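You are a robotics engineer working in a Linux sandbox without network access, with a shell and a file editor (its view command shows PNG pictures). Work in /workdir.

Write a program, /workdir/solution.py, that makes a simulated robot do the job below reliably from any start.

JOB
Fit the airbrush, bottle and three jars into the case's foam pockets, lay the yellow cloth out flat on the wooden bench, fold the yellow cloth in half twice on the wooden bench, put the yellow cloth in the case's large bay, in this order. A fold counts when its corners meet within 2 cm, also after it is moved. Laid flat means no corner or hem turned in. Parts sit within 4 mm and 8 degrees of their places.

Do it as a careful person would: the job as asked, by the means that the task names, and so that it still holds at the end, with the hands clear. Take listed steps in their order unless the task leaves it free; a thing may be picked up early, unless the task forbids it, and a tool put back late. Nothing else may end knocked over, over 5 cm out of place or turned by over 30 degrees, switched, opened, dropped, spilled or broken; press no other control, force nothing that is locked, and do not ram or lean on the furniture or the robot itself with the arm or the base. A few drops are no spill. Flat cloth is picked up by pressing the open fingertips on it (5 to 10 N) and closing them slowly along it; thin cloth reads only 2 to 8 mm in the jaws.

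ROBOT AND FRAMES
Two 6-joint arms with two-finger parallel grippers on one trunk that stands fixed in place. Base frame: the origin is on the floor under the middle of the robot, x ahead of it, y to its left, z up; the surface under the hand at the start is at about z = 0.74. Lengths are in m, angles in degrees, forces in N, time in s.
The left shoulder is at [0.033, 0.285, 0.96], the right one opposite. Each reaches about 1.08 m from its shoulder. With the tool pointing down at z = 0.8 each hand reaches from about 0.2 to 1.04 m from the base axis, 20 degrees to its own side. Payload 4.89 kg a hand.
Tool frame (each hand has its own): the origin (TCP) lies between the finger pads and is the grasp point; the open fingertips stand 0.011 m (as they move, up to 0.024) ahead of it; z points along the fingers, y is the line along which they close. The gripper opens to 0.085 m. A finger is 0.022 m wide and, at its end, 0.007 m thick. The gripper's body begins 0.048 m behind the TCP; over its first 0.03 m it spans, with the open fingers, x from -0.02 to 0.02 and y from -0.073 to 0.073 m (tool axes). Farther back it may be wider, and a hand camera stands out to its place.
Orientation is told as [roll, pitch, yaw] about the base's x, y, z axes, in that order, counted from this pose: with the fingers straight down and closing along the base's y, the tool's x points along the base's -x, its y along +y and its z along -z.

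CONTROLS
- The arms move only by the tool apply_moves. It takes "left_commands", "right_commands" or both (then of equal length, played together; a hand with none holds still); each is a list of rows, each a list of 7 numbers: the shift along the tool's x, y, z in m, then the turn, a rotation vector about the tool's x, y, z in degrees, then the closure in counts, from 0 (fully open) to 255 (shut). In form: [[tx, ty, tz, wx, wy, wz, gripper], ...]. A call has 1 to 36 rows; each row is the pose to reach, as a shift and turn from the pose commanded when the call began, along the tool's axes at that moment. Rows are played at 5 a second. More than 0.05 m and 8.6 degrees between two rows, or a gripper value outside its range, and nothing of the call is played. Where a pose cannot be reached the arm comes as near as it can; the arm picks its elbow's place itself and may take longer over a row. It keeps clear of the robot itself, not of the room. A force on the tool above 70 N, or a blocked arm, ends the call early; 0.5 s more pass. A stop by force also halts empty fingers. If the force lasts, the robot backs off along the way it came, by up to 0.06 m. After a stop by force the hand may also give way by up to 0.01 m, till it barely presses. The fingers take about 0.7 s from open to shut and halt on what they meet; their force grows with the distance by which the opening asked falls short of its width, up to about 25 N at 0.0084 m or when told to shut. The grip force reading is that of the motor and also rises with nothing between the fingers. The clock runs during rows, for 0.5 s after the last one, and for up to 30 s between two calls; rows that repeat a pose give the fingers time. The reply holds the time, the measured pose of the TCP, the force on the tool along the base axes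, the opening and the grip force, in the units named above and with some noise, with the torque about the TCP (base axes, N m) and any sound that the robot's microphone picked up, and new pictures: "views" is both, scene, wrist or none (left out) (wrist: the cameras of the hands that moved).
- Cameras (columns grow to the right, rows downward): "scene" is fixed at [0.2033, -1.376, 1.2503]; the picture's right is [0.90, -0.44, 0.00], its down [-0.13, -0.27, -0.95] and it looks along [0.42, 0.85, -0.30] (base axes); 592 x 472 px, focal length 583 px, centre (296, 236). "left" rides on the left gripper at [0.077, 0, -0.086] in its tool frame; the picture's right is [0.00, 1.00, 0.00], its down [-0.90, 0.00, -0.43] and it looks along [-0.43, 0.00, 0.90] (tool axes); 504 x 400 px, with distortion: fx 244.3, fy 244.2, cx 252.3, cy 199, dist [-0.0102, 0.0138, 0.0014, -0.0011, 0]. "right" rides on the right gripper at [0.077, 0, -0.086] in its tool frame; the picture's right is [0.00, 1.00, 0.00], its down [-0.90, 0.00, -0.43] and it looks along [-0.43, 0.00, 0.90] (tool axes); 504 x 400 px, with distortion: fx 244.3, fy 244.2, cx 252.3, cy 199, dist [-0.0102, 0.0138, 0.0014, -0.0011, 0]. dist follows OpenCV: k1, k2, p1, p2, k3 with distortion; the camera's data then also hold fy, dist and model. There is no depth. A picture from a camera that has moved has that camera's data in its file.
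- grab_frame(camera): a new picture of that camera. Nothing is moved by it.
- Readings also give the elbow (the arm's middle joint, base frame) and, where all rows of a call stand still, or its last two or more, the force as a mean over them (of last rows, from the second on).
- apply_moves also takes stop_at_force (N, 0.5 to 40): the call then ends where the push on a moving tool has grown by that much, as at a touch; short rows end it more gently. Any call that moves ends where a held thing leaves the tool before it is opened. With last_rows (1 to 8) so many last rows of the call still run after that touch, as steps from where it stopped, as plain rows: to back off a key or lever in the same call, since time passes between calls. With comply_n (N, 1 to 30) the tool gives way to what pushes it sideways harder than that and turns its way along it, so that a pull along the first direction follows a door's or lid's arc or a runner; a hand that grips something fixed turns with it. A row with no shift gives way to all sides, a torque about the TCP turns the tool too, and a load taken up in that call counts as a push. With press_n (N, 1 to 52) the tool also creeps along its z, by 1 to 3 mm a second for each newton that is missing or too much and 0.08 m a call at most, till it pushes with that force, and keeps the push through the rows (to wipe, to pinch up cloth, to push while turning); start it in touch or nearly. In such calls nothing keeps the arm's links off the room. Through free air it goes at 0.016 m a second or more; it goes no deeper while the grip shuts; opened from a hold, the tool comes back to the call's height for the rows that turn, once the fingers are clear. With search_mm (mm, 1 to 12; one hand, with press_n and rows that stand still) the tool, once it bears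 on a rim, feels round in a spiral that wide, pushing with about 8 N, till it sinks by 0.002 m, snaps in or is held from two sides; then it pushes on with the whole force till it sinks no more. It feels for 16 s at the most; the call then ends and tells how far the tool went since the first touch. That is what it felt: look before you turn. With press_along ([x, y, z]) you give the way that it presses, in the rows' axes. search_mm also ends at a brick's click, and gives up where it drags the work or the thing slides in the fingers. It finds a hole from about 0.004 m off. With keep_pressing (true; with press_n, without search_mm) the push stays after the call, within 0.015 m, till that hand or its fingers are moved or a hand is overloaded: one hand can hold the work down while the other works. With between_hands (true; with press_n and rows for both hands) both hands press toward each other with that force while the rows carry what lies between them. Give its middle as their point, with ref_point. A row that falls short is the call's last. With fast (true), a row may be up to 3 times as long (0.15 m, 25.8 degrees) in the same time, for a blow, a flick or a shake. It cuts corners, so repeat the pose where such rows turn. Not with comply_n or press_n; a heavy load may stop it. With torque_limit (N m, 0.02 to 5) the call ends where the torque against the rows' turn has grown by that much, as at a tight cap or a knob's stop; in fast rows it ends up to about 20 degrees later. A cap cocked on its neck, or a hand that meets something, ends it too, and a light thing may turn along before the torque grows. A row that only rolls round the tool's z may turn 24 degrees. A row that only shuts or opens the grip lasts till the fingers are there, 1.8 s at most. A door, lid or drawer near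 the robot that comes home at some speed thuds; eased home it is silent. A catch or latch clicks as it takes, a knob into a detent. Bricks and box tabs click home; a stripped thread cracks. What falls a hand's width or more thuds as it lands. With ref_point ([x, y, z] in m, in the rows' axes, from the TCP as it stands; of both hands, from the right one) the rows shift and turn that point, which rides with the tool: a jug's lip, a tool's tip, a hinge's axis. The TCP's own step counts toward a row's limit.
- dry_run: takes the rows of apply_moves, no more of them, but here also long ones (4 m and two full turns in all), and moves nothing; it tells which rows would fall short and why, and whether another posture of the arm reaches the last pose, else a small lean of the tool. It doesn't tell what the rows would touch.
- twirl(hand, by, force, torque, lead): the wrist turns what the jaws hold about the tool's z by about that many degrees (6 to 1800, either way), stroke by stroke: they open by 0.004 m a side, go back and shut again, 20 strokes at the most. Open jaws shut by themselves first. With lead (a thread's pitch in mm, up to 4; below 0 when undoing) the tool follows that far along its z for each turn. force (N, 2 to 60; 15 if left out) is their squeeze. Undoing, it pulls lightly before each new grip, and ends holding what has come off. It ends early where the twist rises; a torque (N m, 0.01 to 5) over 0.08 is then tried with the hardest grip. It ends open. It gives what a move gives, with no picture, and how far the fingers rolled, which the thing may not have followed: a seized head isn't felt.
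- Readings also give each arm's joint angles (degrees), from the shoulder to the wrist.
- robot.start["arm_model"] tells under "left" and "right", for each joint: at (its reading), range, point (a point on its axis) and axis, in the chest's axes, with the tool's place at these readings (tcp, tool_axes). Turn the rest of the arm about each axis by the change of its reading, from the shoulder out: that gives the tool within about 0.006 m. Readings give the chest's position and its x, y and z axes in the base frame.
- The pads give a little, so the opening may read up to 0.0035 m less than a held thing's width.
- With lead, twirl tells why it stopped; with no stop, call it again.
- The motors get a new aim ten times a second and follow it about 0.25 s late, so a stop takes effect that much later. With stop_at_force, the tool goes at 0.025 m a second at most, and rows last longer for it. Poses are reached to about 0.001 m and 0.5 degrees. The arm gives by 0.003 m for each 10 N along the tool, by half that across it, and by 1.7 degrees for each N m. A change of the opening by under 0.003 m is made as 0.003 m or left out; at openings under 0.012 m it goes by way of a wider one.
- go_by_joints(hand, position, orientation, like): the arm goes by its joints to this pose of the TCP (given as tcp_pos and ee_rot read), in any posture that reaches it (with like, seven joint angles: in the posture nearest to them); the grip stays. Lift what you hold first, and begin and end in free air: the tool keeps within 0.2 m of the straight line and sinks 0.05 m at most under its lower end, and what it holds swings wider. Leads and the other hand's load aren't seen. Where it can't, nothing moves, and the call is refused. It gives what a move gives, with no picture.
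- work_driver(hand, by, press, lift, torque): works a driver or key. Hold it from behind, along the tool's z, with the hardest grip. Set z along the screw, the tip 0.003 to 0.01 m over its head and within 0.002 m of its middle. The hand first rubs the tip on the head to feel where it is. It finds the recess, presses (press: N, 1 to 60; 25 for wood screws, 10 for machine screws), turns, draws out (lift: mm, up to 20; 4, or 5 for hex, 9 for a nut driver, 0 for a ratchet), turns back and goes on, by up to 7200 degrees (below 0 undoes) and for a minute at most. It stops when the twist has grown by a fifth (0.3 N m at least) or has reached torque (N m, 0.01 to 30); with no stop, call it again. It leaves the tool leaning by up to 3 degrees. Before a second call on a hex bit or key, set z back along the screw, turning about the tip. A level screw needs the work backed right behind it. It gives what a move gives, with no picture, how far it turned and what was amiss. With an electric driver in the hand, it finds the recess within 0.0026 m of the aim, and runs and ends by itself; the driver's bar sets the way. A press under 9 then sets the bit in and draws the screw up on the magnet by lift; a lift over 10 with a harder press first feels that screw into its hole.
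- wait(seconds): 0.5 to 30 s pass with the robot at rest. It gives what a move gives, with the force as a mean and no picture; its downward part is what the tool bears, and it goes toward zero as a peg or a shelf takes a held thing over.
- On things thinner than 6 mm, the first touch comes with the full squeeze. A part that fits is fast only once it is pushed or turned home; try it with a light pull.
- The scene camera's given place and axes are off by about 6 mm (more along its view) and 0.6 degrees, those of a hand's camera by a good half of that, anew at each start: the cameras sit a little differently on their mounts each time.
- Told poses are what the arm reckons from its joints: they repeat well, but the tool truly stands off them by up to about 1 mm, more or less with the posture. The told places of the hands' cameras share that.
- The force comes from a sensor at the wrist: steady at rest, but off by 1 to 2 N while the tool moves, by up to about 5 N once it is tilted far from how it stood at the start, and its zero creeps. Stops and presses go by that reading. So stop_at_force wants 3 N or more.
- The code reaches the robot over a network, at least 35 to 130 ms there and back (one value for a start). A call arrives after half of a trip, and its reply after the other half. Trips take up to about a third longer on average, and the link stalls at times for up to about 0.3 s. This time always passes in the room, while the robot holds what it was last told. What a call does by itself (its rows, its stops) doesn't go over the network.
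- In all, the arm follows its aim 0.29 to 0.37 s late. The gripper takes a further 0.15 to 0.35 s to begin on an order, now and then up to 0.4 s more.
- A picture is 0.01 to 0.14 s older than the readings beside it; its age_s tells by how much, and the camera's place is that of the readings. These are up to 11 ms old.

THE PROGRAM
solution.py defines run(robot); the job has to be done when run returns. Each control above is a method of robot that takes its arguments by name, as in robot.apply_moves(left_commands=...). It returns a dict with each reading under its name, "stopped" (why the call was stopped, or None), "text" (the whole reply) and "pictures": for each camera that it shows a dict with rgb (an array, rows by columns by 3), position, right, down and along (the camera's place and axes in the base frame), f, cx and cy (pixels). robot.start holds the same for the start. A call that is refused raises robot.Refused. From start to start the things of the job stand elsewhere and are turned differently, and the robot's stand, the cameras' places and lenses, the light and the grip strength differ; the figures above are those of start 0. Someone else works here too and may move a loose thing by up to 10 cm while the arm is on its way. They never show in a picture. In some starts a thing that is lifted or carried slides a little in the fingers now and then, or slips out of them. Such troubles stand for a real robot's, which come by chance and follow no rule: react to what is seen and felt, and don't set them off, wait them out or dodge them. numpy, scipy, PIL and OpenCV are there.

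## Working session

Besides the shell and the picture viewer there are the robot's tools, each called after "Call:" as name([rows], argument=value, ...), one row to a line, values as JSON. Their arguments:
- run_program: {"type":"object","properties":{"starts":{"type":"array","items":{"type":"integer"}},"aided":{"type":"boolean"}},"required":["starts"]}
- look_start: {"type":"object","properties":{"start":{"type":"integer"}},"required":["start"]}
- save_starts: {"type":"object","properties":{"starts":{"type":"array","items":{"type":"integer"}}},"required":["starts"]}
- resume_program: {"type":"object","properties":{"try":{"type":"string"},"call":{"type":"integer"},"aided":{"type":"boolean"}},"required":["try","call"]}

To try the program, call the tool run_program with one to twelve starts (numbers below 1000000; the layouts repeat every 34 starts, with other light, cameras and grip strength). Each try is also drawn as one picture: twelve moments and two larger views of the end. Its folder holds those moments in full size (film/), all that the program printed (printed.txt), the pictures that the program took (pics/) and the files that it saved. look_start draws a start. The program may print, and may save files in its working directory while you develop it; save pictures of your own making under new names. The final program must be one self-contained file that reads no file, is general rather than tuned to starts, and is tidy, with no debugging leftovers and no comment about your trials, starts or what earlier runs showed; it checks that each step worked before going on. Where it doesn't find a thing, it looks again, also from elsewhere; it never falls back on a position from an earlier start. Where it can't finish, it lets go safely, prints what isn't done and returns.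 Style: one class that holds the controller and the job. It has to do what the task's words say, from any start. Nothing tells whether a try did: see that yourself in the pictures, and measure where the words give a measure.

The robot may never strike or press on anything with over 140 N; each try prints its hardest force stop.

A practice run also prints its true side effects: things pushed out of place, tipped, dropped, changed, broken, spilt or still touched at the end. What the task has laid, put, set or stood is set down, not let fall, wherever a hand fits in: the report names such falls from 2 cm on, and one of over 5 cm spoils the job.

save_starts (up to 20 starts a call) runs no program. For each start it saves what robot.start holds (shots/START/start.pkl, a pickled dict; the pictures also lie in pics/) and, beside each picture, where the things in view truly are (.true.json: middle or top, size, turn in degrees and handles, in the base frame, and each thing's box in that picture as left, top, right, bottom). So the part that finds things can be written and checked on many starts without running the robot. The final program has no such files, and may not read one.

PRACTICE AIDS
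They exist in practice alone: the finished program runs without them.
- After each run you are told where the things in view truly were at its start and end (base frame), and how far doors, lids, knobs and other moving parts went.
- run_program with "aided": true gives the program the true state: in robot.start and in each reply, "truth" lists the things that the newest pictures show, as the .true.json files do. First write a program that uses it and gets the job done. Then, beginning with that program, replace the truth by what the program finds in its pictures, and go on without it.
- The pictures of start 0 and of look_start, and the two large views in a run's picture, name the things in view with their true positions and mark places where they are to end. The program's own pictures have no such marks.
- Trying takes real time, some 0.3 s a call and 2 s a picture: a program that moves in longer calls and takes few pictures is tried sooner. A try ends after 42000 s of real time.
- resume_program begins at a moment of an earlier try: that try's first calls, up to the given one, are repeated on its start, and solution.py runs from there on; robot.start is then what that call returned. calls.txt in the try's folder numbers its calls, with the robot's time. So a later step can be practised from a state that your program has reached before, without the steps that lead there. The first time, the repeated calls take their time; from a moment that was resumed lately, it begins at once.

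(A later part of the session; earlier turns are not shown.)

```bash
cd /workdir; cat src/09_shape.py src/10_class.py src/60_space.py src/70_air.py
```

```text
def yellowness(view):
    """How much of each pixel the yellow cloth fills, from 0 to 1."""
    mask, pale = yellow(view) & view.seen, 1 - np.exp(view.blue)
    if mask.sum() < 100:
        return np.zeros(mask.shape)
    return np.maximum(np.clip(pale / np.median(pale[mask]), 0, 1) * grown(mask, 2), ~grown(~mask, 2))


def cloth_shape(views, z, around, reach=0.33):
    """The cloth's outline on a level, near a place; None where the views don't show it.

    The rim's points are in order; those that border on what is hidden aren't sure."""
    grid = np.stack(np.mgrid[-reach:reach:SHAPE_STEP, -reach:reach:SHAPE_STEP, 0:1], axis=-1)[:, :, 0] + at_height(around, 0)
    level = from_above(views, yellowness, z, grid)
    found = patches(np.nan_to_num(level) > 0.5, 0.001 / SHAPE_STEP ** 2)
    if not found:
        return None
    mask = ndimage.binary_fill_holes(found[0])
    column, row = max(cv2.findContours(mask.astype(np.uint8), cv2.RETR_EXTERNAL, cv2.CHAIN_APPROX_NONE)[0], key=len)[:, 0].T
    hidden = grown(np.pad(np.isnan(level), 1, constant_values=True), 3)[1:-1, 1:-1]
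    rim = ndimage.gaussian_filter1d(grid[row, column], 0.8, axis=0, mode="wrap")
    return Record(rim=rim, sure=~hidden[row, column], inner=grid[mask], middle=grid[mask].mean(axis=0), area=mask.sum() * SHAPE_STEP ** 2,
                  shade=lambda points: np.log(from_above(views, lambda view: view.light, z, points)))


def tips(shape):
    """The outline's pointed places: each with its direction, its angle, and how straight its two sides are."""
    rim, count = shape.rim, len(shape.rim)
    near, far = (int(length / SHAPE_STEP / 1.1) for length in (0.008, 0.04))
    before, after = np.roll(rim, far, axis=0) - rim, np.roll(rim, -far, axis=0) - rim
    bulge = np.cross(before, after)[:, 2] * np.sign(np.cross(rim - shape.middle, before)[:, 2].sum())
    angle = np.degrees(np.arctan2(bulge, (before * after).sum(axis=1))) % 360 + 1e-6 * np.arange(count)
    found = []
    for k in np.flatnonzero((angle < 135) & (angle == ndimage.minimum_filter1d(angle, 2 * far + 1, mode="wrap")) & shape.sure):
        sides = [rim[(k + way * np.arange(near, far + near)) % count] for way in (-1, 1)]
        ways = [unit(side[-4:].mean(axis=0) - side[:4].mean(axis=0)) for side in sides]
        crooked = max(np.abs(np.cross(side - side.mean(axis=0), way)[:, 2]).max() for side, way in zip(sides, ways))
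        crossing = meet([side.mean(axis=0) for side in sides], ways)[0]
        blunt = float(np.linalg.norm(rim - crossing, axis=1).min())
        found.append(Record(p=crossing if blunt < 0.008 else rim[k], out=-unit(ways[0] + ways[1]), angle=degrees_between(*ways),
                            flaw=blunt + 2 * crooked))
    return found


def bounds(shape):
    """The rectangle that the outline follows best: its middle, axes and size, and how far the outline strays from it."""
    points = shape.rim[shape.sure]
    middle, size, yaw = cv2.minAreaRect((1000 * shape.rim[:, :2]).astype(np.float32))
    box = lambda x: box_at(x[:2], x[2], x[3:], 0)
    x = optimize.least_squares(lambda x: outside(box(x), points), [*np.divide(middle, 1000), yaw, *np.divide(size, 1000)],
                               loss="soft_l1", f_scale=0.001, x_scale=[1, 1, 300, 1, 1]).x
    axes, strays = turn(UP, x[2]), outside(box(x), points)
    corners = at_height(x, 0) + np.array([(1, 1, 0), (-1, 1, 0), (-1, -1, 0), (1, -1, 0)]) * [x[3], x[4], 0] / 2 @ axes.T
    return Record(middle=at_height(x, 0), axes=axes, size=x[3:] + SHAPE_STEP, corners=corners, excess=float(strays.max()), lack=float(-strays.min()),
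                  blunt=np.linalg.norm(points - corners[:, None], axis=2).min(axis=1))


def nearest_side(box, way):
    """The direction from a rectangle's middle to the side that lies most that way, and how far off that side is."""
    k = int(np.argmax(np.abs(way @ box.axes[:, :2])))
    return box.axes[:, k] * np.sign(way @ box.axes[:, k]), box.size[k] / 2


def hanging_tip(views, rise):
    """The lowest corner of hanging cloth, from views all round in axes whose z points down; None where they don't show it.

    Gives its length, the place to take it so far above its tip, and the level direction in which it lies there."""
    masks = [(patches(yellow(view) & view.seen, 1500) or [None])[0] for view in views]
    if any(mask is None for mask in masks):
        return None
    sights = [rays(view, np.argwhere(mask)[:, ::-1]) for view, mask in zip(views, masks)]
    origins = np.array([view.origin for view in views])
    lowest = np.array([unit(d[d[:, 2] > d[:, 2].max() - 0.005].mean(axis=0)) for d in sights])
    misses = lambda p: np.linalg.norm(np.cross(p - origins, lowest), axis=1)
    groups = [list(group) for size in (2, 3, 4) for group in itertools.combinations(range(len(views)), size)]
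    tip = min((meet(origins[group], lowest[group])[0] for group in groups), key=lambda p: np.minimum(misses(p), 0.009).sum() + 0.1 * misses(p).sum())
    across, middles, widths = [], [], []
    for origin, d in zip(origins, sights):
        ahead = unit((tip - origin) * [1, 1, 0])
        points = origin + d * ((tip - origin) @ ahead / (d @ ahead))[:, None] - tip
        across.append(np.cross(UP, ahead))
        band = np.append(points[(np.abs(points[:, 2] + rise) < 0.002) & (np.abs(points @ across[-1]) < 0.06)] @ across[-1], 0)
        middles.append((band.max() + band.min()) / 2)
        widths.append(np.ptp(band))
    x, y, _ = np.transpose(across)
    _, even, odd = np.linalg.lstsq(np.c_[np.ones(len(x)), x * x - y * y, 2 * x * y], np.square(widths), rcond=None)[0]
    return Record(length=tip[2], grip=tip + np.linalg.lstsq(across, middles, rcond=None)[0] - rise * UP,
                  along=toward(heading([even, odd]) / 2), miss=float(np.sort(misses(tip))[-2]))


def roughness(tip):
    return tip.flaw + 2e-4 * abs(tip.angle - 90)


def sides(shape):
    """The outline's sides from corner to corner, each with how far it is from being one whole, flat hem."""
    found = []
    for a, b in itertools.combinations(tips(shape), 2):
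        length, line = norm(a.p - b.p), unit(b.p - a.p)
        if 0.25 < length < 0.36 and 55 < degrees_between(a.out, b.out) < 125:
            inward = np.cross(UP, line) * np.sign(np.cross(UP, line) @ (shape.middle - a.p))
            along, inside = ((shape.rim - a.p) @ np.transpose([line, inward])).T
            bow = np.abs(inside[(np.abs(along - length / 2) < length / 2 - 0.03) & (inside < 0.07)]).max(initial=0)
            band = a.p + np.moveaxis(np.mgrid[0.008:length - 0.008:0.003, 0.006:0.045:0.003], 0, -1) @ [line, inward]
            steps = np.abs(np.diff(ndimage.gaussian_filter(shape.shade(band), [2, 0.6]), axis=1))
            ruffle = np.nan_to_num(steps, nan=0.02).max(axis=1).mean()
            fault = (max(abs(length - 0.334) - 0.004, 0) + 0.3 * max(ruffle - 0.017, 0) + 0.3 * max(bow - 0.004, 0)
                     + sum(max(tip.flaw - 0.006, 0) + 4e-4 * max(abs(tip.angle - 90) - 4, 0) for tip in (a, b)))
            found.append(Record(ends=(a, b), middle=(a.p + b.p) / 2, inward=inward, length=length, fault=fault))
    return found


def halfway(shape, point, way):
    """The point midway between the two hems that a line through a point crosses."""
    near = shape.rim[np.abs((shape.rim - point) @ np.cross(UP, way)) < 0.012]
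    offsets = (near - point) @ way
    return point + way * (np.median(offsets[offsets > 0]) + np.median(offsets[offsets < 0])) / 2


def neat(shape, folds, slack):
    """Whether the outline is that of the cloth lying flat, or folded so many times; slack widens what is let pass."""
    box = bounds(shape)
    off = np.sort(box.size) / (CLOTH_SIDE * np.array([(1, 1), (0.5, 1), (0.5, 0.5)][folds]) + 0.004) - 1
    if folds:
        return bool(off.max() < 0.042 * slack and off.min() > -0.052 * slack and max(box.excess, box.lack) < 0.014 * slack)
    return bool(np.abs(off).max() < 0.035 * slack and max(box.excess, box.lack) < 0.008 * slack and box.blunt.max() < 0.011 * slack)


def rim_of(corners):
    """Points round a level polygon, and a few within it."""
    corners = np.c_[corners, np.zeros(len(corners))]
    return np.vstack([corners, (corners + corners.mean(axis=0)) / 2, along_lines(np.stack([corners, np.roll(corners, -1, axis=0)], axis=1), 0.03)[0]])


def oblong(behind, length, width):
    return rim_of([(-behind, width / 2), (-behind, -width / 2), (length - behind, -width / 2), (length - behind, width / 2)])


def squared(pose, line):
    """A pose turned about the vertical, the shorter way, till its jaws close square to a line."""
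    return pose[0], turn(UP, wrap(2 * (heading(line) - heading(pose[1][:, 0]))) / 2) @ pose[1]


def moved(stands, shift):
    return {hand: (p + shift, R) for hand, (p, R) in stands.items()}


def leaving(pose, top):
    """The waypoints by which a hand rises from the bench, coming upright once its fingers are clear."""
    return [lifted(pose, 0.02), (at_height(pose[0], top + CLEAR_HEIGHT), upright(pose[1]))]


def on_edge(edge, R, out, lean, opening=0.0):
    """The pose of a hand that is leaned toward out, with the end of its other side's pad at edge."""
    axes = turn(np.cross(UP, out), lean) @ R
    return edge - axes @ [0, -np.sign(R[:, 1] @ out) * opening / 2, finger_reach(opening)], axes


class Job:
    """The robot's controller and the job that it does."""

    def __init__(self, robot):
        self.robot = robot
        self.reading = dict(robot.start)
        self.closure = {hand: 0 for hand in HANDS}
        self.mount = {camera: np.zeros(6) for camera in HANDS + ("scene",)}
        self.wood = {}
        self.top = 0.74
        self.bench = Record(near=-9.0, far=9.0, right=-9.0, left=9.0)
        self.boxes = {}
        self.heap = None
        self.case = None
        self.parts = []
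        self.packed = set()
        self.held_width = 0.0
        self.homes = {}
        self.cloth_at = None
        self.bitten = []
        self.holding = None
        self.led = np.zeros(3)
        self.tugs = 2
        self.arms = {}
        for hand in HANDS:
            self.measure_arm(hand)

    # ------------------------------------------------------------------ room on the bench

    def free(self, points, lowest=0.0, edge=True):
        """Level distance of points from the bench's ends and from all that stands higher than so much on it."""
        x, y = points[..., 0], points[..., 1]
        gaps = [self.bench.far - x, self.bench.left - y, y - self.bench.right] + [x - self.bench.near] * edge
        return np.min(gaps + [outside(box, points) for box in self.boxes.values() if box.top > self.top + lowest], axis=0)

    def free_map(self, lowest=0.0, edge=True):
        """The same as free, as a function that is quick for very many points."""
        table = self.free(np.moveaxis(np.mgrid[0:1.3:0.003, -0.9:0.9:0.003], 0, -1), lowest, edge)
        return lambda points: table[tuple(np.moveaxis(np.clip(np.rint((points[..., :2] + [0, 0.9]) / 0.003), 0, np.array(table.shape) - 1).astype(int), -1, 0))]

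    def bench_grid(self, step):
        x, y = np.mgrid[max(self.bench.near, 0.3):1.0:step, -0.45:0.55:step]
        return np.column_stack([x.ravel(), y.ravel(), np.full(x.size, self.top)])

    def within_reach(self, hand, points, nearest=0.33, farthest=0.88):
        span = np.linalg.norm((points - self.arms[hand].base)[..., :2], axis=-1)
        return (span > nearest) & (span < farthest)

    def note_packed(self):
        self.boxes.update({index: part_box(self.place_of(index)) for index in self.packed})

    def push(self, name, away):
        """Slides the board or the case a little, square to its sides; the case is pushed from within its bay."""
        box = self.boxes[name]
        axes = turn(UP, box.yaw)
        side = int(np.argmax(np.abs(away @ axes)))
        way = axes[:, side] * np.sign(away @ axes[:, side])
        distance = min(MOST_PUSH - norm(box.middle - self.homes[name]), box.middle[1] - box.half @ np.abs(axes[1, :2]) - self.bench.right)
        if name == "case":
            wall = axes @ BAY_MIDDLE @ way + BAY_SIZE[side] / 2
        else:
            wall = -box.half[side]
        opening = 0.04 if name == "case" else 0.075
        for hand in sorted(HANDS, key=lambda hand: norm(box.middle - self.arms[hand].base)):
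            for grips in self.grip_choices({hand: (box.middle + (wall - 0.021) * way, np.cross(UP, way))}, opening, uneven=0.009):
                p, R = lifted(grips[hand], 0.0025)
                if distance > 0.008 and self.room(hand, p + (0.01 + distance) * way, R) > -0.02:
                    self.come({hand: (p + 0.03 * UP, R)}, opening)
                    self.go(hand, p, speed=0.025, stop_at_force=6)
                    start = self.pose(hand)[0]
                    self.shift([hand], (0.01 + distance) * way, speed=0.02, stop_at_force=25)
                    box.middle = box.middle + max((self.pose(hand)[0] - start) @ way - 0.01, 0) * way
                    self.shift([hand], -0.01 * way, speed=0.05)
                    self.rise([hand])
                    return

    def make_room(self):
        """Widens the space between the board and the case, where the cloth wouldn't lie free in it."""
        self.note_packed()
        grips = self.abreast(np.array([0.55, 0.0, self.top + 0.3]), CLOTH_SIDE - 2 * SIDE_IN)
        for name, other, wanted in (("board", "case", 0.025), ("case", "board", 0.015)):
            lay = self.plan_spread([(grips, 0), (grips, 180)], 0.27)
            if "board" in self.boxes and (lay is None or lay.gap < wanted):
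                self.push(name, self.boxes[name].middle - self.boxes[other].middle)
                self.case = at_height(self.boxes["case"].middle, self.top), self.case[1]
                self.survey()
                self.note_packed()

    # ------------------------------------------------------------------ the cloth in the air

    def side_poses(self, hand, point, pitches):
        """Headings and axes in which a hand may come at a hanging point, the easiest first."""
        ahead = heading(point - self.arms[hand].base)
        for swing, pitch in itertools.product((0, 15, -15, 30, -30, 45, 60), pitches):
            course = ahead - self.side(hand) * swing
            yield toward(course), tool(0, pitch, course)

    def side_room(self, hand, p, R, margin=4.0):
        """The same as room, for a hand that points sideways, whose wrist also has to keep off the robot's body."""
        arm = self.arms[hand]
        return min(self.room(hand, p, R, margin), norm((p - arm.hand * R[:, 2] - arm.base)[:2]) - 0.255)

    def station(self, holder):
        """A place high over free bench to hang the cloth, and a pose from which the other hand sees it there."""
        hand = OTHER[holder]
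        grid = self.bench_grid(0.02)
        grid = grid[self.within_reach(holder, grid, 0.36, 0.69) & self.within_reach(hand, grid, 0.55, 0.9)]
        merit = (np.minimum(self.free(grid, 0.02), 0.14) + np.minimum(self.free(grid, 0.05, edge=False), 0.17)
                 - 0.15 * np.abs(grid[:, 1] + 0.1 * self.side(hand)) - 0.05 * self.within_reach(hand, grid, 0.0, 0.64))
        for spot in grid[np.argsort(-merit)]:
            place = spot + HANG_HEIGHT * UP
            if self.room(holder, place, tool(yaw=-90 * self.side(holder)), margin=3.0) < 0:
                continue
            for course, R in self.side_poses(hand, place, (-62, -52)):
                p = spot + 0.22 * UP - 0.29 * course - R @ CAMERA_PLACE
                if self.room(hand, p, R) > 0.02:
                    return place, (p, R)
        raise Trouble("there is no room to hang the cloth up")

    def keep_hold(self, hands):
        if not all(self.opening(hand) > HOLDS_CLOTH for hand in hands):
            raise Trouble("the cloth has slipped out of the jaws")

    def find_tip(self, holder):
        """Hangs the cloth up and spins it before the other hand's camera; gives its lowest corner in the holder's axes."""
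        hand = OTHER[holder]
        place, viewpoint = self.station(holder)
        spins = [tool(yaw=heading(place - self.arms[holder].base) - self.side(holder) * spin) for spin in (145, 100, 55, 10)]
        p, R = self.pose(hand)
        self.closure[hand] = 0
        ways = [{holder: [self.pose(holder), (place, spins[0])], hand: [(p + [0, 0.05 * self.side(hand), 0], R), *via, viewpoint]}
                for via in ([], [(viewpoint[0], upright(viewpoint[1]))])]
        self.move(max(ways, key=lambda way: self.leeway(self.plan(way, 0.22)) > 0), turn_speed=42)
        self.cloth_at = at_height(place, self.top)
        for drop in (0.0, 0.11, 0.2):
            self.go(holder, place - drop * UP, spins[0])
            self.rest(1.0)
            self.keep_hold([holder])
            views = [in_tool_axes(self.look(hand), self.pose(holder))]
            if (yellow(views[0]) & views[0].seen).sum() > 4500:
                break
        for R in spins[1:]:
            self.go(holder, place - drop * UP, R, turn_speed=42)
            self.keep_hold([holder])
            views.append(in_tool_axes(self.look(hand), self.pose(holder)))
        tip = hanging_tip(views, 0.022)
        if tip is None or not 0.12 < tip.length < 0.5:
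            raise Trouble("the hanging cloth isn't to be seen")
        return tip

    def take_tip(self, holder, tip):
        """The free hand comes at the hanging corner edge-on and takes it by its faces; False where it misses."""
        hand, p = OTHER[holder], self.pose(holder)[0]
        best = None
        for order, (course, axes) in enumerate(self.side_poses(hand, p, (-70, -60))):
            for way, height, away in itertools.product((tip.along, -tip.along), (0.14, 0.11, 0.17, 0.22), (0.0, 0.06, 0.12)):
                yaw = heading(course) - heading(TOOL_DOWN @ way)
                place, spun = at_height(p + away * unit(p - self.arms[hand].base), self.top + height + tip.grip[2]), tool(yaw=yaw)
                target = place + spun @ tip.grip
                before = target - 0.095 * course
                gap = min(self.room(holder, place, spun, margin=2.0), self.room(hand, target, axes), self.side_room(hand, before, axes, margin=6.0))
                merit = (min(gap, 0.02) - 2e-4 * order - 5e-5 * abs(wrap(yaw + 90 * self.side(holder))) - 0.1 * max(way @ tip.grip, 0)
                         - 0.03 * away)
                if best is None or merit > best[0]:
                    best = (merit, place, spun, target, before, axes)
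        _, place, spun, target, before, axes = best
        self.move({holder: [(place, spun)], hand: [(before, axes)]}, turn_speed=40)
        self.rest(1.0)
        self.go(hand, target, axes, speed=0.12)
        self.jaws([hand], 0.0, rows=2)
        if self.opening(hand) > HOLDS_CLOTH:
            return True
        self.jaws([hand], FULL_OPENING)
        self.go(hand, before)
        return False

    def level_hands(self, low, goals):
        """Swings the hand that holds the lower end up round the other one, till both are at their goals."""
        high = OTHER[low]
        start = {hand: self.pose(hand) for hand in HANDS}
        first, last = start[low][0] - start[high][0], goals[low][0] - goals[high][0]
        ways = {hand: self.between(hand, start[hand], goals[hand])[0] for hand in HANDS}
        targets = {hand: [] for hand in HANDS}
        for t in (0.25, 0.5, 0.75, 1.0):
            p, R = ways[high](t)
            line = unit(unit(first) * np.cos(t * np.pi / 2) + unit(last) * np.sin(t * np.pi / 2))
            targets[high].append((p, R))
            targets[low].append((p + line * (norm(first) + t * (norm(last) - norm(first)) - 0.02 * np.sin(t * np.pi)),
                                 ways[low](t)[1]))
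        return self.move(targets, speed=0.2, turn_speed=42)

    def abreast(self, middle, span):
        """Both hands side by side and pointing down, their cameras outward."""
        return {hand: (middle + [0, self.side(hand) * span / 2, 0], tool(yaw=-90 * self.side(hand))) for hand in HANDS}

    def span(self):
        return norm(self.pose("left")[0] - self.pose("right")[0])

    def stretch(self):
        """Draws the cloth taut between the hands, gently."""
        for rows in (9, 8, 8, 8):
            self.keep_hold(HANDS)
            (p, R), span = self.pose("left"), self.span()
            self.play({"left": [(p, R)] * rows}, press_n=3, press_along=[float(v) for v in R.T @ unit(p - self.pose("right")[0])])
            if self.span() < span + 0.012:
                break
        self.keep_hold(HANDS)

    def find_diagonal(self, holder):
        """Passes the hanging cloth from hand to hand, by its lowest corner, till the hands hold two opposite corners."""
        by_corner = False
        for _ in range(7):
            tip = self.find_tip(holder)
            if self.take_tip(holder, tip):
                self.level_hands(OTHER[holder], self.abreast(self.cloth_at + 0.38 * UP, max(self.span() - 0.025, 0.17)))
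                if by_corner and tip.length > 0.38 and min(map(self.opening, HANDS)) > HOLDS_CLOTH:
                    return self.stretch()
                if self.opening(OTHER[holder]) > HOLDS_CLOTH:
                    self.jaws([holder], FULL_OPENING, rows=2)
                    holder, by_corner = OTHER[holder], True
        raise Trouble("the cloth's corners weren't found")
```

```bash
cd /workdir; cat src/20_arm.py src/30_motion.py src/40_look.py
```

```text
    # ------------------------------------------------------------------ arm geometry

    def measure_arm(self, hand):
        model = self.robot.start["arm_model"][hand]
        chest = np.array(self.robot.start["chest position"])
        real = [0, 1, 3, 4, 5, 6]
        point = np.array(model["point"])[real] + chest
        axis = np.array(model["axis"])[real]
        tcp, axes = np.array(model["tcp"]) + chest, np.array(model["tool_axes"]).T
        across = unit(axis[1] * [1, 1, 0])
        ahead = np.cross(across, UP)
        in_plane = lambda v: np.hypot(v @ ahead, v[2])
        arm = Record(base=point[0], side=float((point[4] - point[0]) @ across),
                     upper=in_plane(point[2] - point[1]), fore=in_plane(point[3] - point[2]),
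                     wrist=abs((point[5] - point[4]) @ axis[4]), hand=float((tcp - point[4]) @ axes[:, 2]),
                     limits=np.array(model["range"])[real], zero=np.zeros(6),
                     sign=np.sign([axis[0][2], 1, 1, axis[3] @ across, axis[4] @ ahead, axis[5] @ axes[:, 2]]))
        self.arms[hand] = arm
        arm.zero = np.array(model["at"])[real] - self.posture(hand, tcp, axes, wrapped=False).joints

    def posture(self, hand, p, R, wrapped=True):
        """Elbow-up joint angles and link ends for a tool pose; None where it is out of reach."""
        arm = self.arms[hand]
        z = R[:, 2]
        centre = p - arm.hand * z
        span = norm((centre - arm.base)[:2])
        if span < abs(arm.side) + 0.08:
            return None
        swing = heading(centre - arm.base) - np.degrees(np.arcsin(arm.side / span))
        ahead, across = toward(swing), toward(swing + 90)
        link = unit(np.cross(z, across))
        wrist = centre - arm.wrist * link - arm.side * across
        out, rise = (wrist - arm.base) @ ahead, wrist[2] - arm.base[2]
        cos_bend = (out ** 2 + rise ** 2 - arm.upper ** 2 - arm.fore ** 2) / (2 * arm.upper * arm.fore)
        if abs(cos_bend) > 1:
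            return None
        bend = np.arccos(cos_bend)
        lift = np.arctan2(rise, out) + np.arctan2(arm.fore * np.sin(bend), arm.upper + arm.fore * cos_bend)
        elbow = arm.base + arm.upper * (np.cos(lift) * ahead + np.sin(lift) * UP)
        dip = angle_about(across, ahead, link) + np.degrees(lift - bend)
        joints = arm.zero + arm.sign * [swing, -np.degrees(lift), np.degrees(bend), dip,
                                        angle_about(link, np.cross(across, link), z),
                                        angle_about(z, link, -R[:, 0])]
        if wrapped:
            middle = arm.limits.mean(axis=1)
            joints = middle + wrap(joints - middle)
        return Record(joints=joints, elbow=elbow, wrist=wrist, knuckle=centre - arm.wrist * link, centre=centre,
                      across=across, link=link)

    def outline(self, hand, p, R, margin=4.0):
        """The arm at a pose as balls (x, y, z, radius), from the shoulder out; None where the pose is awkward."""
        arm, q = self.arms[hand], self.posture(hand, p, R)
        if q is None or np.any(q.joints < arm.limits[:, 0] + margin) or np.any(q.joints > arm.limits[:, 1] - margin):
            return None
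        if q.joints[2] < 2 + 3 * margin or abs(q.joints[4] - 90) > 72:
            return None
        side, z = arm.side * q.across, R[:, 2]
        links = [(arm.base + side, q.elbow + side, 0.06, 5), (q.elbow, q.wrist, 0.055, 7),
                 (q.wrist, q.knuckle, 0.05, 3), (q.knuckle - 0.015 * q.link, q.centre, 0.048, 3),
                 (q.centre - 0.015 * z, p - 0.09 * z, 0.047, 5)]
        balls = [np.c_[np.linspace(a, b, count), np.full(count, radius)] for a, b, radius, count in links]
        return np.vstack(balls + [np.c_[p + HAND_BALLS[:, :3] @ R.T, HAND_BALLS[:, 3]]])

    def room(self, hand, p, R, margin=4.0):
        """Clearance of the arm from the bench, what stands on it, the walls and the robot; -1 if out of reach."""
        balls = self.outline(hand, p, R, margin)
        if balls is None:
            return -1.0
        x, y, z, radius = balls[8:-3].T
        gaps = [z - self.top, np.maximum(x - 0.17, z - 0.9), self.bench.left - y, self.bench.far - x]
        gaps += [np.hypot(np.maximum(outside(box, balls[8:-3]), 0), np.maximum(z - box.top, 0)) for box in self.boxes.values()]
        upper_arm, wrist = balls[:4], balls[15:]
        return float(min(np.min(np.array(gaps) - radius), gap_between(upper_arm, wrist)))

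    def apart(self, poses):
        """Clearance between the two arms; a hand that isn't named stays where it is."""
        balls = [self.outline(hand, *poses.get(hand, self.pose(hand)), margin=-2.0) for hand in HANDS]
        return -1.0 if balls[0] is None or balls[1] is None else gap_between(*balls)

    def within_arms(self, poses):
        """The poses, shifted toward the robot or away from it by as little as it takes to give the arms room."""
        tries = (moved(poses, [shift, 0, 0]) for shift in sorted(np.arange(-0.2, 0.1, 0.02), key=abs))
        return next((tried for tried in tries if min(self.room(hand, *tried[hand]) for hand in tried) > 0.005), poses)

    def leeway(self, rows):
        """The least clearance of any kind along planned rows; -1 where a wrist would have to unwind."""
        total = len(next(iter(rows.values())))
        least, rolls = 1.0, None
        for k in sorted({*range(0, total, 1 + total // 12), total - 1}):
            poses = {hand: rows[hand][k] for hand in rows}
            least = min(least, self.apart(poses), *(self.room(hand, *poses[hand], margin=2.0) for hand in poses))
            if least <= -1:
                break
            before, rolls = rolls, np.array([self.posture(hand, *poses[hand]).joints[5] for hand in poses])
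            if before is not None and np.abs(rolls - before).max() > 180:
                return -1.0
        return least

    # ------------------------------------------------------------------ motion

    def pose(self, hand):
        return np.array(self.reading[hand + "_tcp_pos"], float), tool(*self.reading[hand + "_ee_rot"])

    def opening(self, hand):
        return float(self.reading[hand + "_gripper_width"])

    def force(self, hand):
        return np.array(self.reading[hand + "_ft_force"], float)

    def between(self, hand, start, end):
        """The straight way from one pose to another, rolling the wrist the way that its range allows."""
        (p0, R0), (p1, R1) = start, end
        local = R0.T @ R1
        axis = np.cross(UP, local[:, 2])
        swing = unit(axis) * np.degrees(np.arctan2(norm(axis), local[2, 2]))
        twist = heading((Rotation.from_rotvec(-swing, degrees=True).as_matrix() @ local)[:, 0])
        place = lambda t, roll: (p0 + t * (p1 - p0),
                                 R0 @ Rotation.from_rotvec(t * swing, degrees=True).as_matrix() @ turn(UP, t * roll))
        postures = [self.posture(hand, *place(t, twist)) for t in np.linspace(0, 1, 9)]
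        rolls = np.array([q.joints[5] for q in postures if q is not None])
        if len(rolls) > 1:
            extra = (rolls[-1] - rolls[0]) - wrap(np.diff(rolls)).sum()
            twist += 360.0 * round(extra / 360.0) * self.arms[hand].sign[5]
        return (lambda t: place(t, twist)), norm(p1 - p0), norm(swing), abs(twist)

    def plan(self, targets, speed, turn_speed=38.0):
        """Poses, row by row, that take the hands through their waypoints together, easing in and out."""
        legs = {}
        for hand, points in targets.items():
            points = [self.pose(hand)] + list(points)
            legs[hand] = [self.between(hand, a, b) for a, b in zip(points, points[1:])]
        count = max(len(leg) for leg in legs.values())
        lasts = [max(max(leg[k][1] / speed, np.hypot(leg[k][2], leg[k][3]) / turn_speed, 1e-4)
                     for leg in legs.values() if k < len(leg)) for k in range(count)]
        ends = np.concatenate([[0], np.cumsum(lasts)])
        steps = int(np.ceil(ends[-1] * 5))
        pace = np.array([0.5] + [1.0] * (steps - 1) + [0.5, 0.15]) if steps > 1 else np.array([0.8, 0.2])
        rows = {hand: [] for hand in targets}
        for moment in np.cumsum(pace) / pace.sum() * ends[-1]:
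            k = int(min(np.searchsorted(ends, moment, side="right") - 1, count - 1))
            for hand, leg in legs.items():
                rows[hand].append(leg[k][0](min((moment - ends[k]) / lasts[k], 1.0)) if k < len(leg) else leg[-1][0](1.0))
        return rows

    def play(self, poses, closures=None, **options):
        """Plays rows of absolute poses; True where all of them were played."""
        total = len(next(iter(poses.values())))
        calls = int(np.ceil(total / 36))
        origin = {hand: self.pose(hand) for hand in poses}
        for chunk in np.array_split(np.arange(total), calls):
            commands = {}
            for hand, rows in poses.items():
                p0, R0 = origin[hand]
                grips = (closures or {}).get(hand) or [self.closure[hand]] * total
                commands[hand + "_commands"] = [
                    [*map(float, R0.T @ (rows[k][0] - p0)),
                     *map(float, Rotation.from_matrix(R0.T @ rows[k][1]).as_rotvec(degrees=True)), int(grips[k])]
                    for k in chunk]
                origin[hand] = rows[chunk[-1]]
                self.closure[hand] = int(grips[chunk[-1]])
            reply = self.robot.apply_moves(**commands, **options)
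            self.reading.update(reply)
            if reply["stopped"] or "out of reach" in reply["text"]:
                return False
        return True

    def move(self, targets, speed=0.22, opening=None, turn_speed=38.0, **options):
        """Takes each hand in targets through its list of poses; the jaws go to the opening on the way."""
        if opening is not None:
            for hand in targets:
                self.closure[hand] = self.counts(opening)
        return self.play(self.plan(targets, speed, turn_speed), **options)

    def through(self, steps, **options):
        """Takes the hands through steps, each of which has a pose for every one of them."""
        return self.move(per_hand(steps), **options)

    def hurry(self, targets, **options):
        """A brisk move, for empty hands in free air."""
        return self.move(targets, speed=0.38, turn_speed=70.0, fast=True, **options)

    def travel(self, goals, brisk=False, **options):
        """Takes the hands to their goals by the first of a few ways that keeps clear of everything."""
        raised = lambda pose, z: (at_height(pose[0], max(pose[0][2], self.top + z)), pose[1])
        ways = [[{hand: [goal] for hand, goal in goals.items()}]]
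        for z in (0.18, 0.3):
            ways.append([{hand: [raised(self.pose(hand), z), raised(goal, z), goal] for hand, goal in goals.items()}])
        ways.append([{hand: [raised(self.pose(hand), 0.18), self.park(hand), raised(goal, 0.18), goal]
                      for hand, goal in goals.items()}])
        best = None
        for way in ways:
            least = self.leeway(self.plan(way[0], 0.22))
            if best is None or least > best[0] + 0.003:
                best = (least, way[0])
            if least > 0.012:
                break
        return self.hurry(best[1], **options) if brisk else self.move(best[1], **options)

    def park(self, hand):
        x, y, yaw = {"left": (0.42, 0.42, -45), "right": (0.4, -0.56, 20)}[hand]
        return np.array([x, y, self.top + 0.28]), tool(yaw=yaw)

    @staticmethod
    def side(hand):
        return 1 if hand == "left" else -1

    def idle(self):
        return [hand for hand in HANDS if hand != self.holding]

    def others_parked(self, poses):
        """The poses, and the parking place for an idle hand that has none."""
        return {**{hand: self.park(hand) for hand in self.idle()}, **poses}

    def come(self, poses, opening):
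        """Brings empty hands to their poses from above."""
        self.rise(self.idle())
        self.closure.update({hand: self.counts(opening) for hand in poses})
        over = {hand: (at_height(p, max(p[2], self.top + CLEAR_HEIGHT)), R) for hand, (p, R) in poses.items()}
        self.travel(self.others_parked(over), brisk=True)
        if any(over[hand][0][2] > poses[hand][0][2] + 0.001 for hand in poses):
            self.move({hand: [pose] for hand, pose in poses.items()}, speed=0.09)

    def rise(self, hands):
        """Takes hands straight up, till they are clear of all that is on the bench."""
        low = [hand for hand in hands if self.pose(hand)[0][2] < self.top + CLEAR_HEIGHT - 0.005]
        if low:
            self.move({hand: [(at_height(self.pose(hand)[0], self.top + CLEAR_HEIGHT), self.pose(hand)[1])] for hand in low}, speed=0.15)

    def go(self, hand, p=None, R=None, **options):
        here, axes = self.pose(hand)
        return self.move({hand: [(here if p is None else np.asarray(p, float), axes if R is None else R)]}, **options)

    def shift(self, hands, by, **options):
        return self.move({hand: [(self.pose(hand)[0] + by, self.pose(hand)[1])] for hand in hands}, **options)

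    @staticmethod
    def counts(opening):
        return int(round(np.clip(255 * (1 - opening / FULL_OPENING), 0, 255)))

    def jaws(self, hands, opening, rows=1, **options):
        """Takes the jaws to an opening, over so many rows."""
        closures = {hand: [round(c) for c in np.linspace(self.closure[hand], self.counts(opening), rows + 1)[1:]]
                    for hand in hands}
        return self.play({hand: [self.pose(hand)] * rows for hand in hands}, closures, **options)

    def put_down(self):
        """Sets down whatever the hands hold, where they are, and takes them clear."""
        hands = [hand for hand in HANDS if self.closure[hand] == 255 and self.opening(hand) > HOLDS_CLOTH]
        down_to = lambda z: {hand: [(at_height(self.pose(hand)[0], min(self.pose(hand)[0][2], self.top + z)), self.pose(hand)[1])] for hand in hands}
        if hands:
            self.move(down_to(0.17), speed=0.12)
            self.move(down_to(FINGER_REACH + 0.004), speed=0.025, stop_at_force=5)
            self.jaws(hands, max(map(self.opening, hands)) + 0.025, rows=3)
        self.holding = None
        self.rise(HANDS)

    def rest(self, seconds=0.5):
        self.reading.update(self.robot.wait(seconds=seconds))

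    # ------------------------------------------------------------------ looking

    def look(self, camera):
        """A new view, with the camera's place corrected and the robot marked as hiding what is behind it."""
        self.rest()
        view = remounted(as_view(self.robot.grab_frame(camera=camera)["pictures"][camera]), self.mount[camera])
        round_one = np.vstack([RING[::3], 0.7 * (RING[::3] + UP), 0.7 * (RING[::3] - UP), UP, -UP])
        for hand in HANDS:
            p, R = self.pose(hand)
            hide(view, [p + body @ R.T for body in gripper_bodies(self.opening(hand))])
            balls = self.outline(hand, p, R, margin=-2.0)
            if hand != camera and balls is not None:
                hide(view, [ball[:3] + 1.15 * ball[3] * round_one for ball in balls[:-3]])
        return add_colours(view, self.wood[camera]) if camera in self.wood else view

    def sweep(self, stops, height):
        """Views from both hands' cameras; each stop gives how far ahead they stand and how far to the side each does."""
        self.rise(HANDS)
        views = []
        for x, *sides in stops:
            self.travel({hand: (np.array([x, min(y, self.bench.left - 0.16), self.top + height]), tool()) for hand, y in zip(HANDS, sides)},
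                        brisk=True, opening=FULL_OPENING)
            views += [self.look(hand) for hand in HANDS]
        return views

    def calibrate(self):
        """Finds how the hands' cameras sit on their mounts, and how they show the wood."""
        told = [in_tool_axes(as_view(self.robot.start["pictures"][hand]), self.pose(hand)) for hand in HANDS]
        views = self.sweep(SURVEY_STOPS[:0:-1], SURVEY_HEIGHT)
        for k, hand in enumerate(HANDS):
            self.mount[hand] = mount_error([told[k]] + [Record(**{**vars(told[k]), "rgb": view.rgb}) for view in views[k::2]])[0]
            self.wood[hand] = wood_colour(views[k::2], self.top)
        self.wood["scene"] = wood_colour([self.look("scene")], self.top)

    def survey(self):
        """Maps the bench and the larger things on it; gives the views."""
        views = self.sweep(SURVEY_STOPS, SURVEY_HEIGHT)
        self.bench = find_bench(views, self.top)
        grid = self.bench.grid
        wood = np.nan_to_num(from_above(views, lambda view: tinted(view, "wood"), self.top, grid)) > 0.55
        self.bench.bare = MAP_STEP * ndimage.distance_transform_edt(np.pad(closed(wood, 1), 1))[1:-1, 1:-1]
        self.heap = find_heap(views, yellow, self.top, 0.075, grid)
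        found = {"board": find_board(views, self.top, grid),
                 "shirt": find_heap(views, lambda view: tinted(view, "teal"), self.top, 0.052, grid)}
        self.boxes.update({name: box for name, box in found.items() if box})
        self.cloth_at = at_height(self.heap.middle, self.top) if self.heap else None
        guess = spot_case(views, self.top, grid)
        if guess is not None:
            self.note_case(views, guess, (6, 4, 2, 2))
        self.homes = {**{name: box.middle for name, box in self.boxes.items()}, **self.homes}
        return views

    def note_case(self, views, guess, *tries):
        """Measures the case's place, given a guess; False where the views don't show it there."""
        (x, y, yaw), share = max((fit_case(views, self.top, guess, reaches) for reaches in tries), key=lambda fit: fit[1])
        if share > CASE_SHARE:
            self.case = np.array([x, y, self.top]), turn(UP, yaw)
            self.boxes["case"] = box_at((x, y), yaw, CASE_SIZE, self.top + CASE_SIZE[2])
        return share > CASE_SHARE

    def check_case(self, views, covering=()):
        """Measures the case anew in close views, leaving out what parts cover."""
        views = [Record(**{**vars(view), "seen": view.seen.copy()}) for view in views]
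        for view in views:
            hide(view, [body for part in [*covering, *self.packed_parts()] for body in part_bodies(part)])
        return self.note_case(views, [*self.case[0][:2], heading(self.case[1][:, 0])], (3, 2, 2), (6, 3, 2), (12, 6, 3, 2))

    def over(self, point, height, aheads, unlike=()):
        """The idle hand that looks at a point best, and its poses for that, with the fingers so far beyond the point.

        The camera is kept off the sides from which it has looked already."""
        best = None
        for lean, hand, yaw in itertools.product((0, 14, 26), self.idle(), range(-180, 180, 30)):
            frame = at_height(point, self.top), turn(np.cross(UP, [0.3, 0, 0] - at_height(point, 0)), lean)
            poses = [placed(frame, ((height - self.top + 0.001 * lean) * UP + ahead * toward(yaw), tool(yaw=yaw))) for ahead in aheads]
            gap = min(min(self.room(hand, *pose), self.apart(self.others_parked({hand: pose}))) for pose in poses)
            merit = (min(gap, 0.015) - 3e-4 * lean - 0.004 * norm(point - self.arms[hand].base)
                     - 1e-5 * degrees_between(poses[0][1][:, 0], self.pose(hand)[1][:, 0])
                     - 0.006 * sum(degrees_between(poses[0][1][:, 0], side) < 75 for side in unlike))
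            if best is None or merit > best[0]:
                best = (merit, gap, hand, poses)
        if best[1] < 0:
            raise Trouble("a place is out of the cameras' reach")
        return best[2:]

    def close_up(self, point, height):
        hand, poses = self.over(point, height, (0.06, -0.04))
        self.come({hand: poses[0]}, FULL_OPENING)
        views = [self.look(hand)]
        self.move({hand: poses[1:]}, speed=0.12)
        return views + [self.look(hand)]

    def see_cloth(self, height=0.41, looks=3):
        """The cloth's outline, from as many views as it takes to show all of it."""
        views, sides = [], []
        for _ in range(looks):
            hand, (pose,) = self.over(self.cloth_at, self.top + height, (-0.01,), sides)
            self.come({hand: pose}, FULL_OPENING)
            views.append(self.look(hand))
            sides.append(pose[1][:, 0])
            shape = cloth_shape(views, self.ground(self.cloth_at, -0.004) + 0.002, self.cloth_at)
            if shape is None or shape.sure.mean() < 0.1:
                self.cloth_at = None
                raise Trouble("the cloth isn't where it was")
            self.cloth_at = at_height(shape.middle, self.top)
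            if shape.sure.all():
                break
        return shape
```

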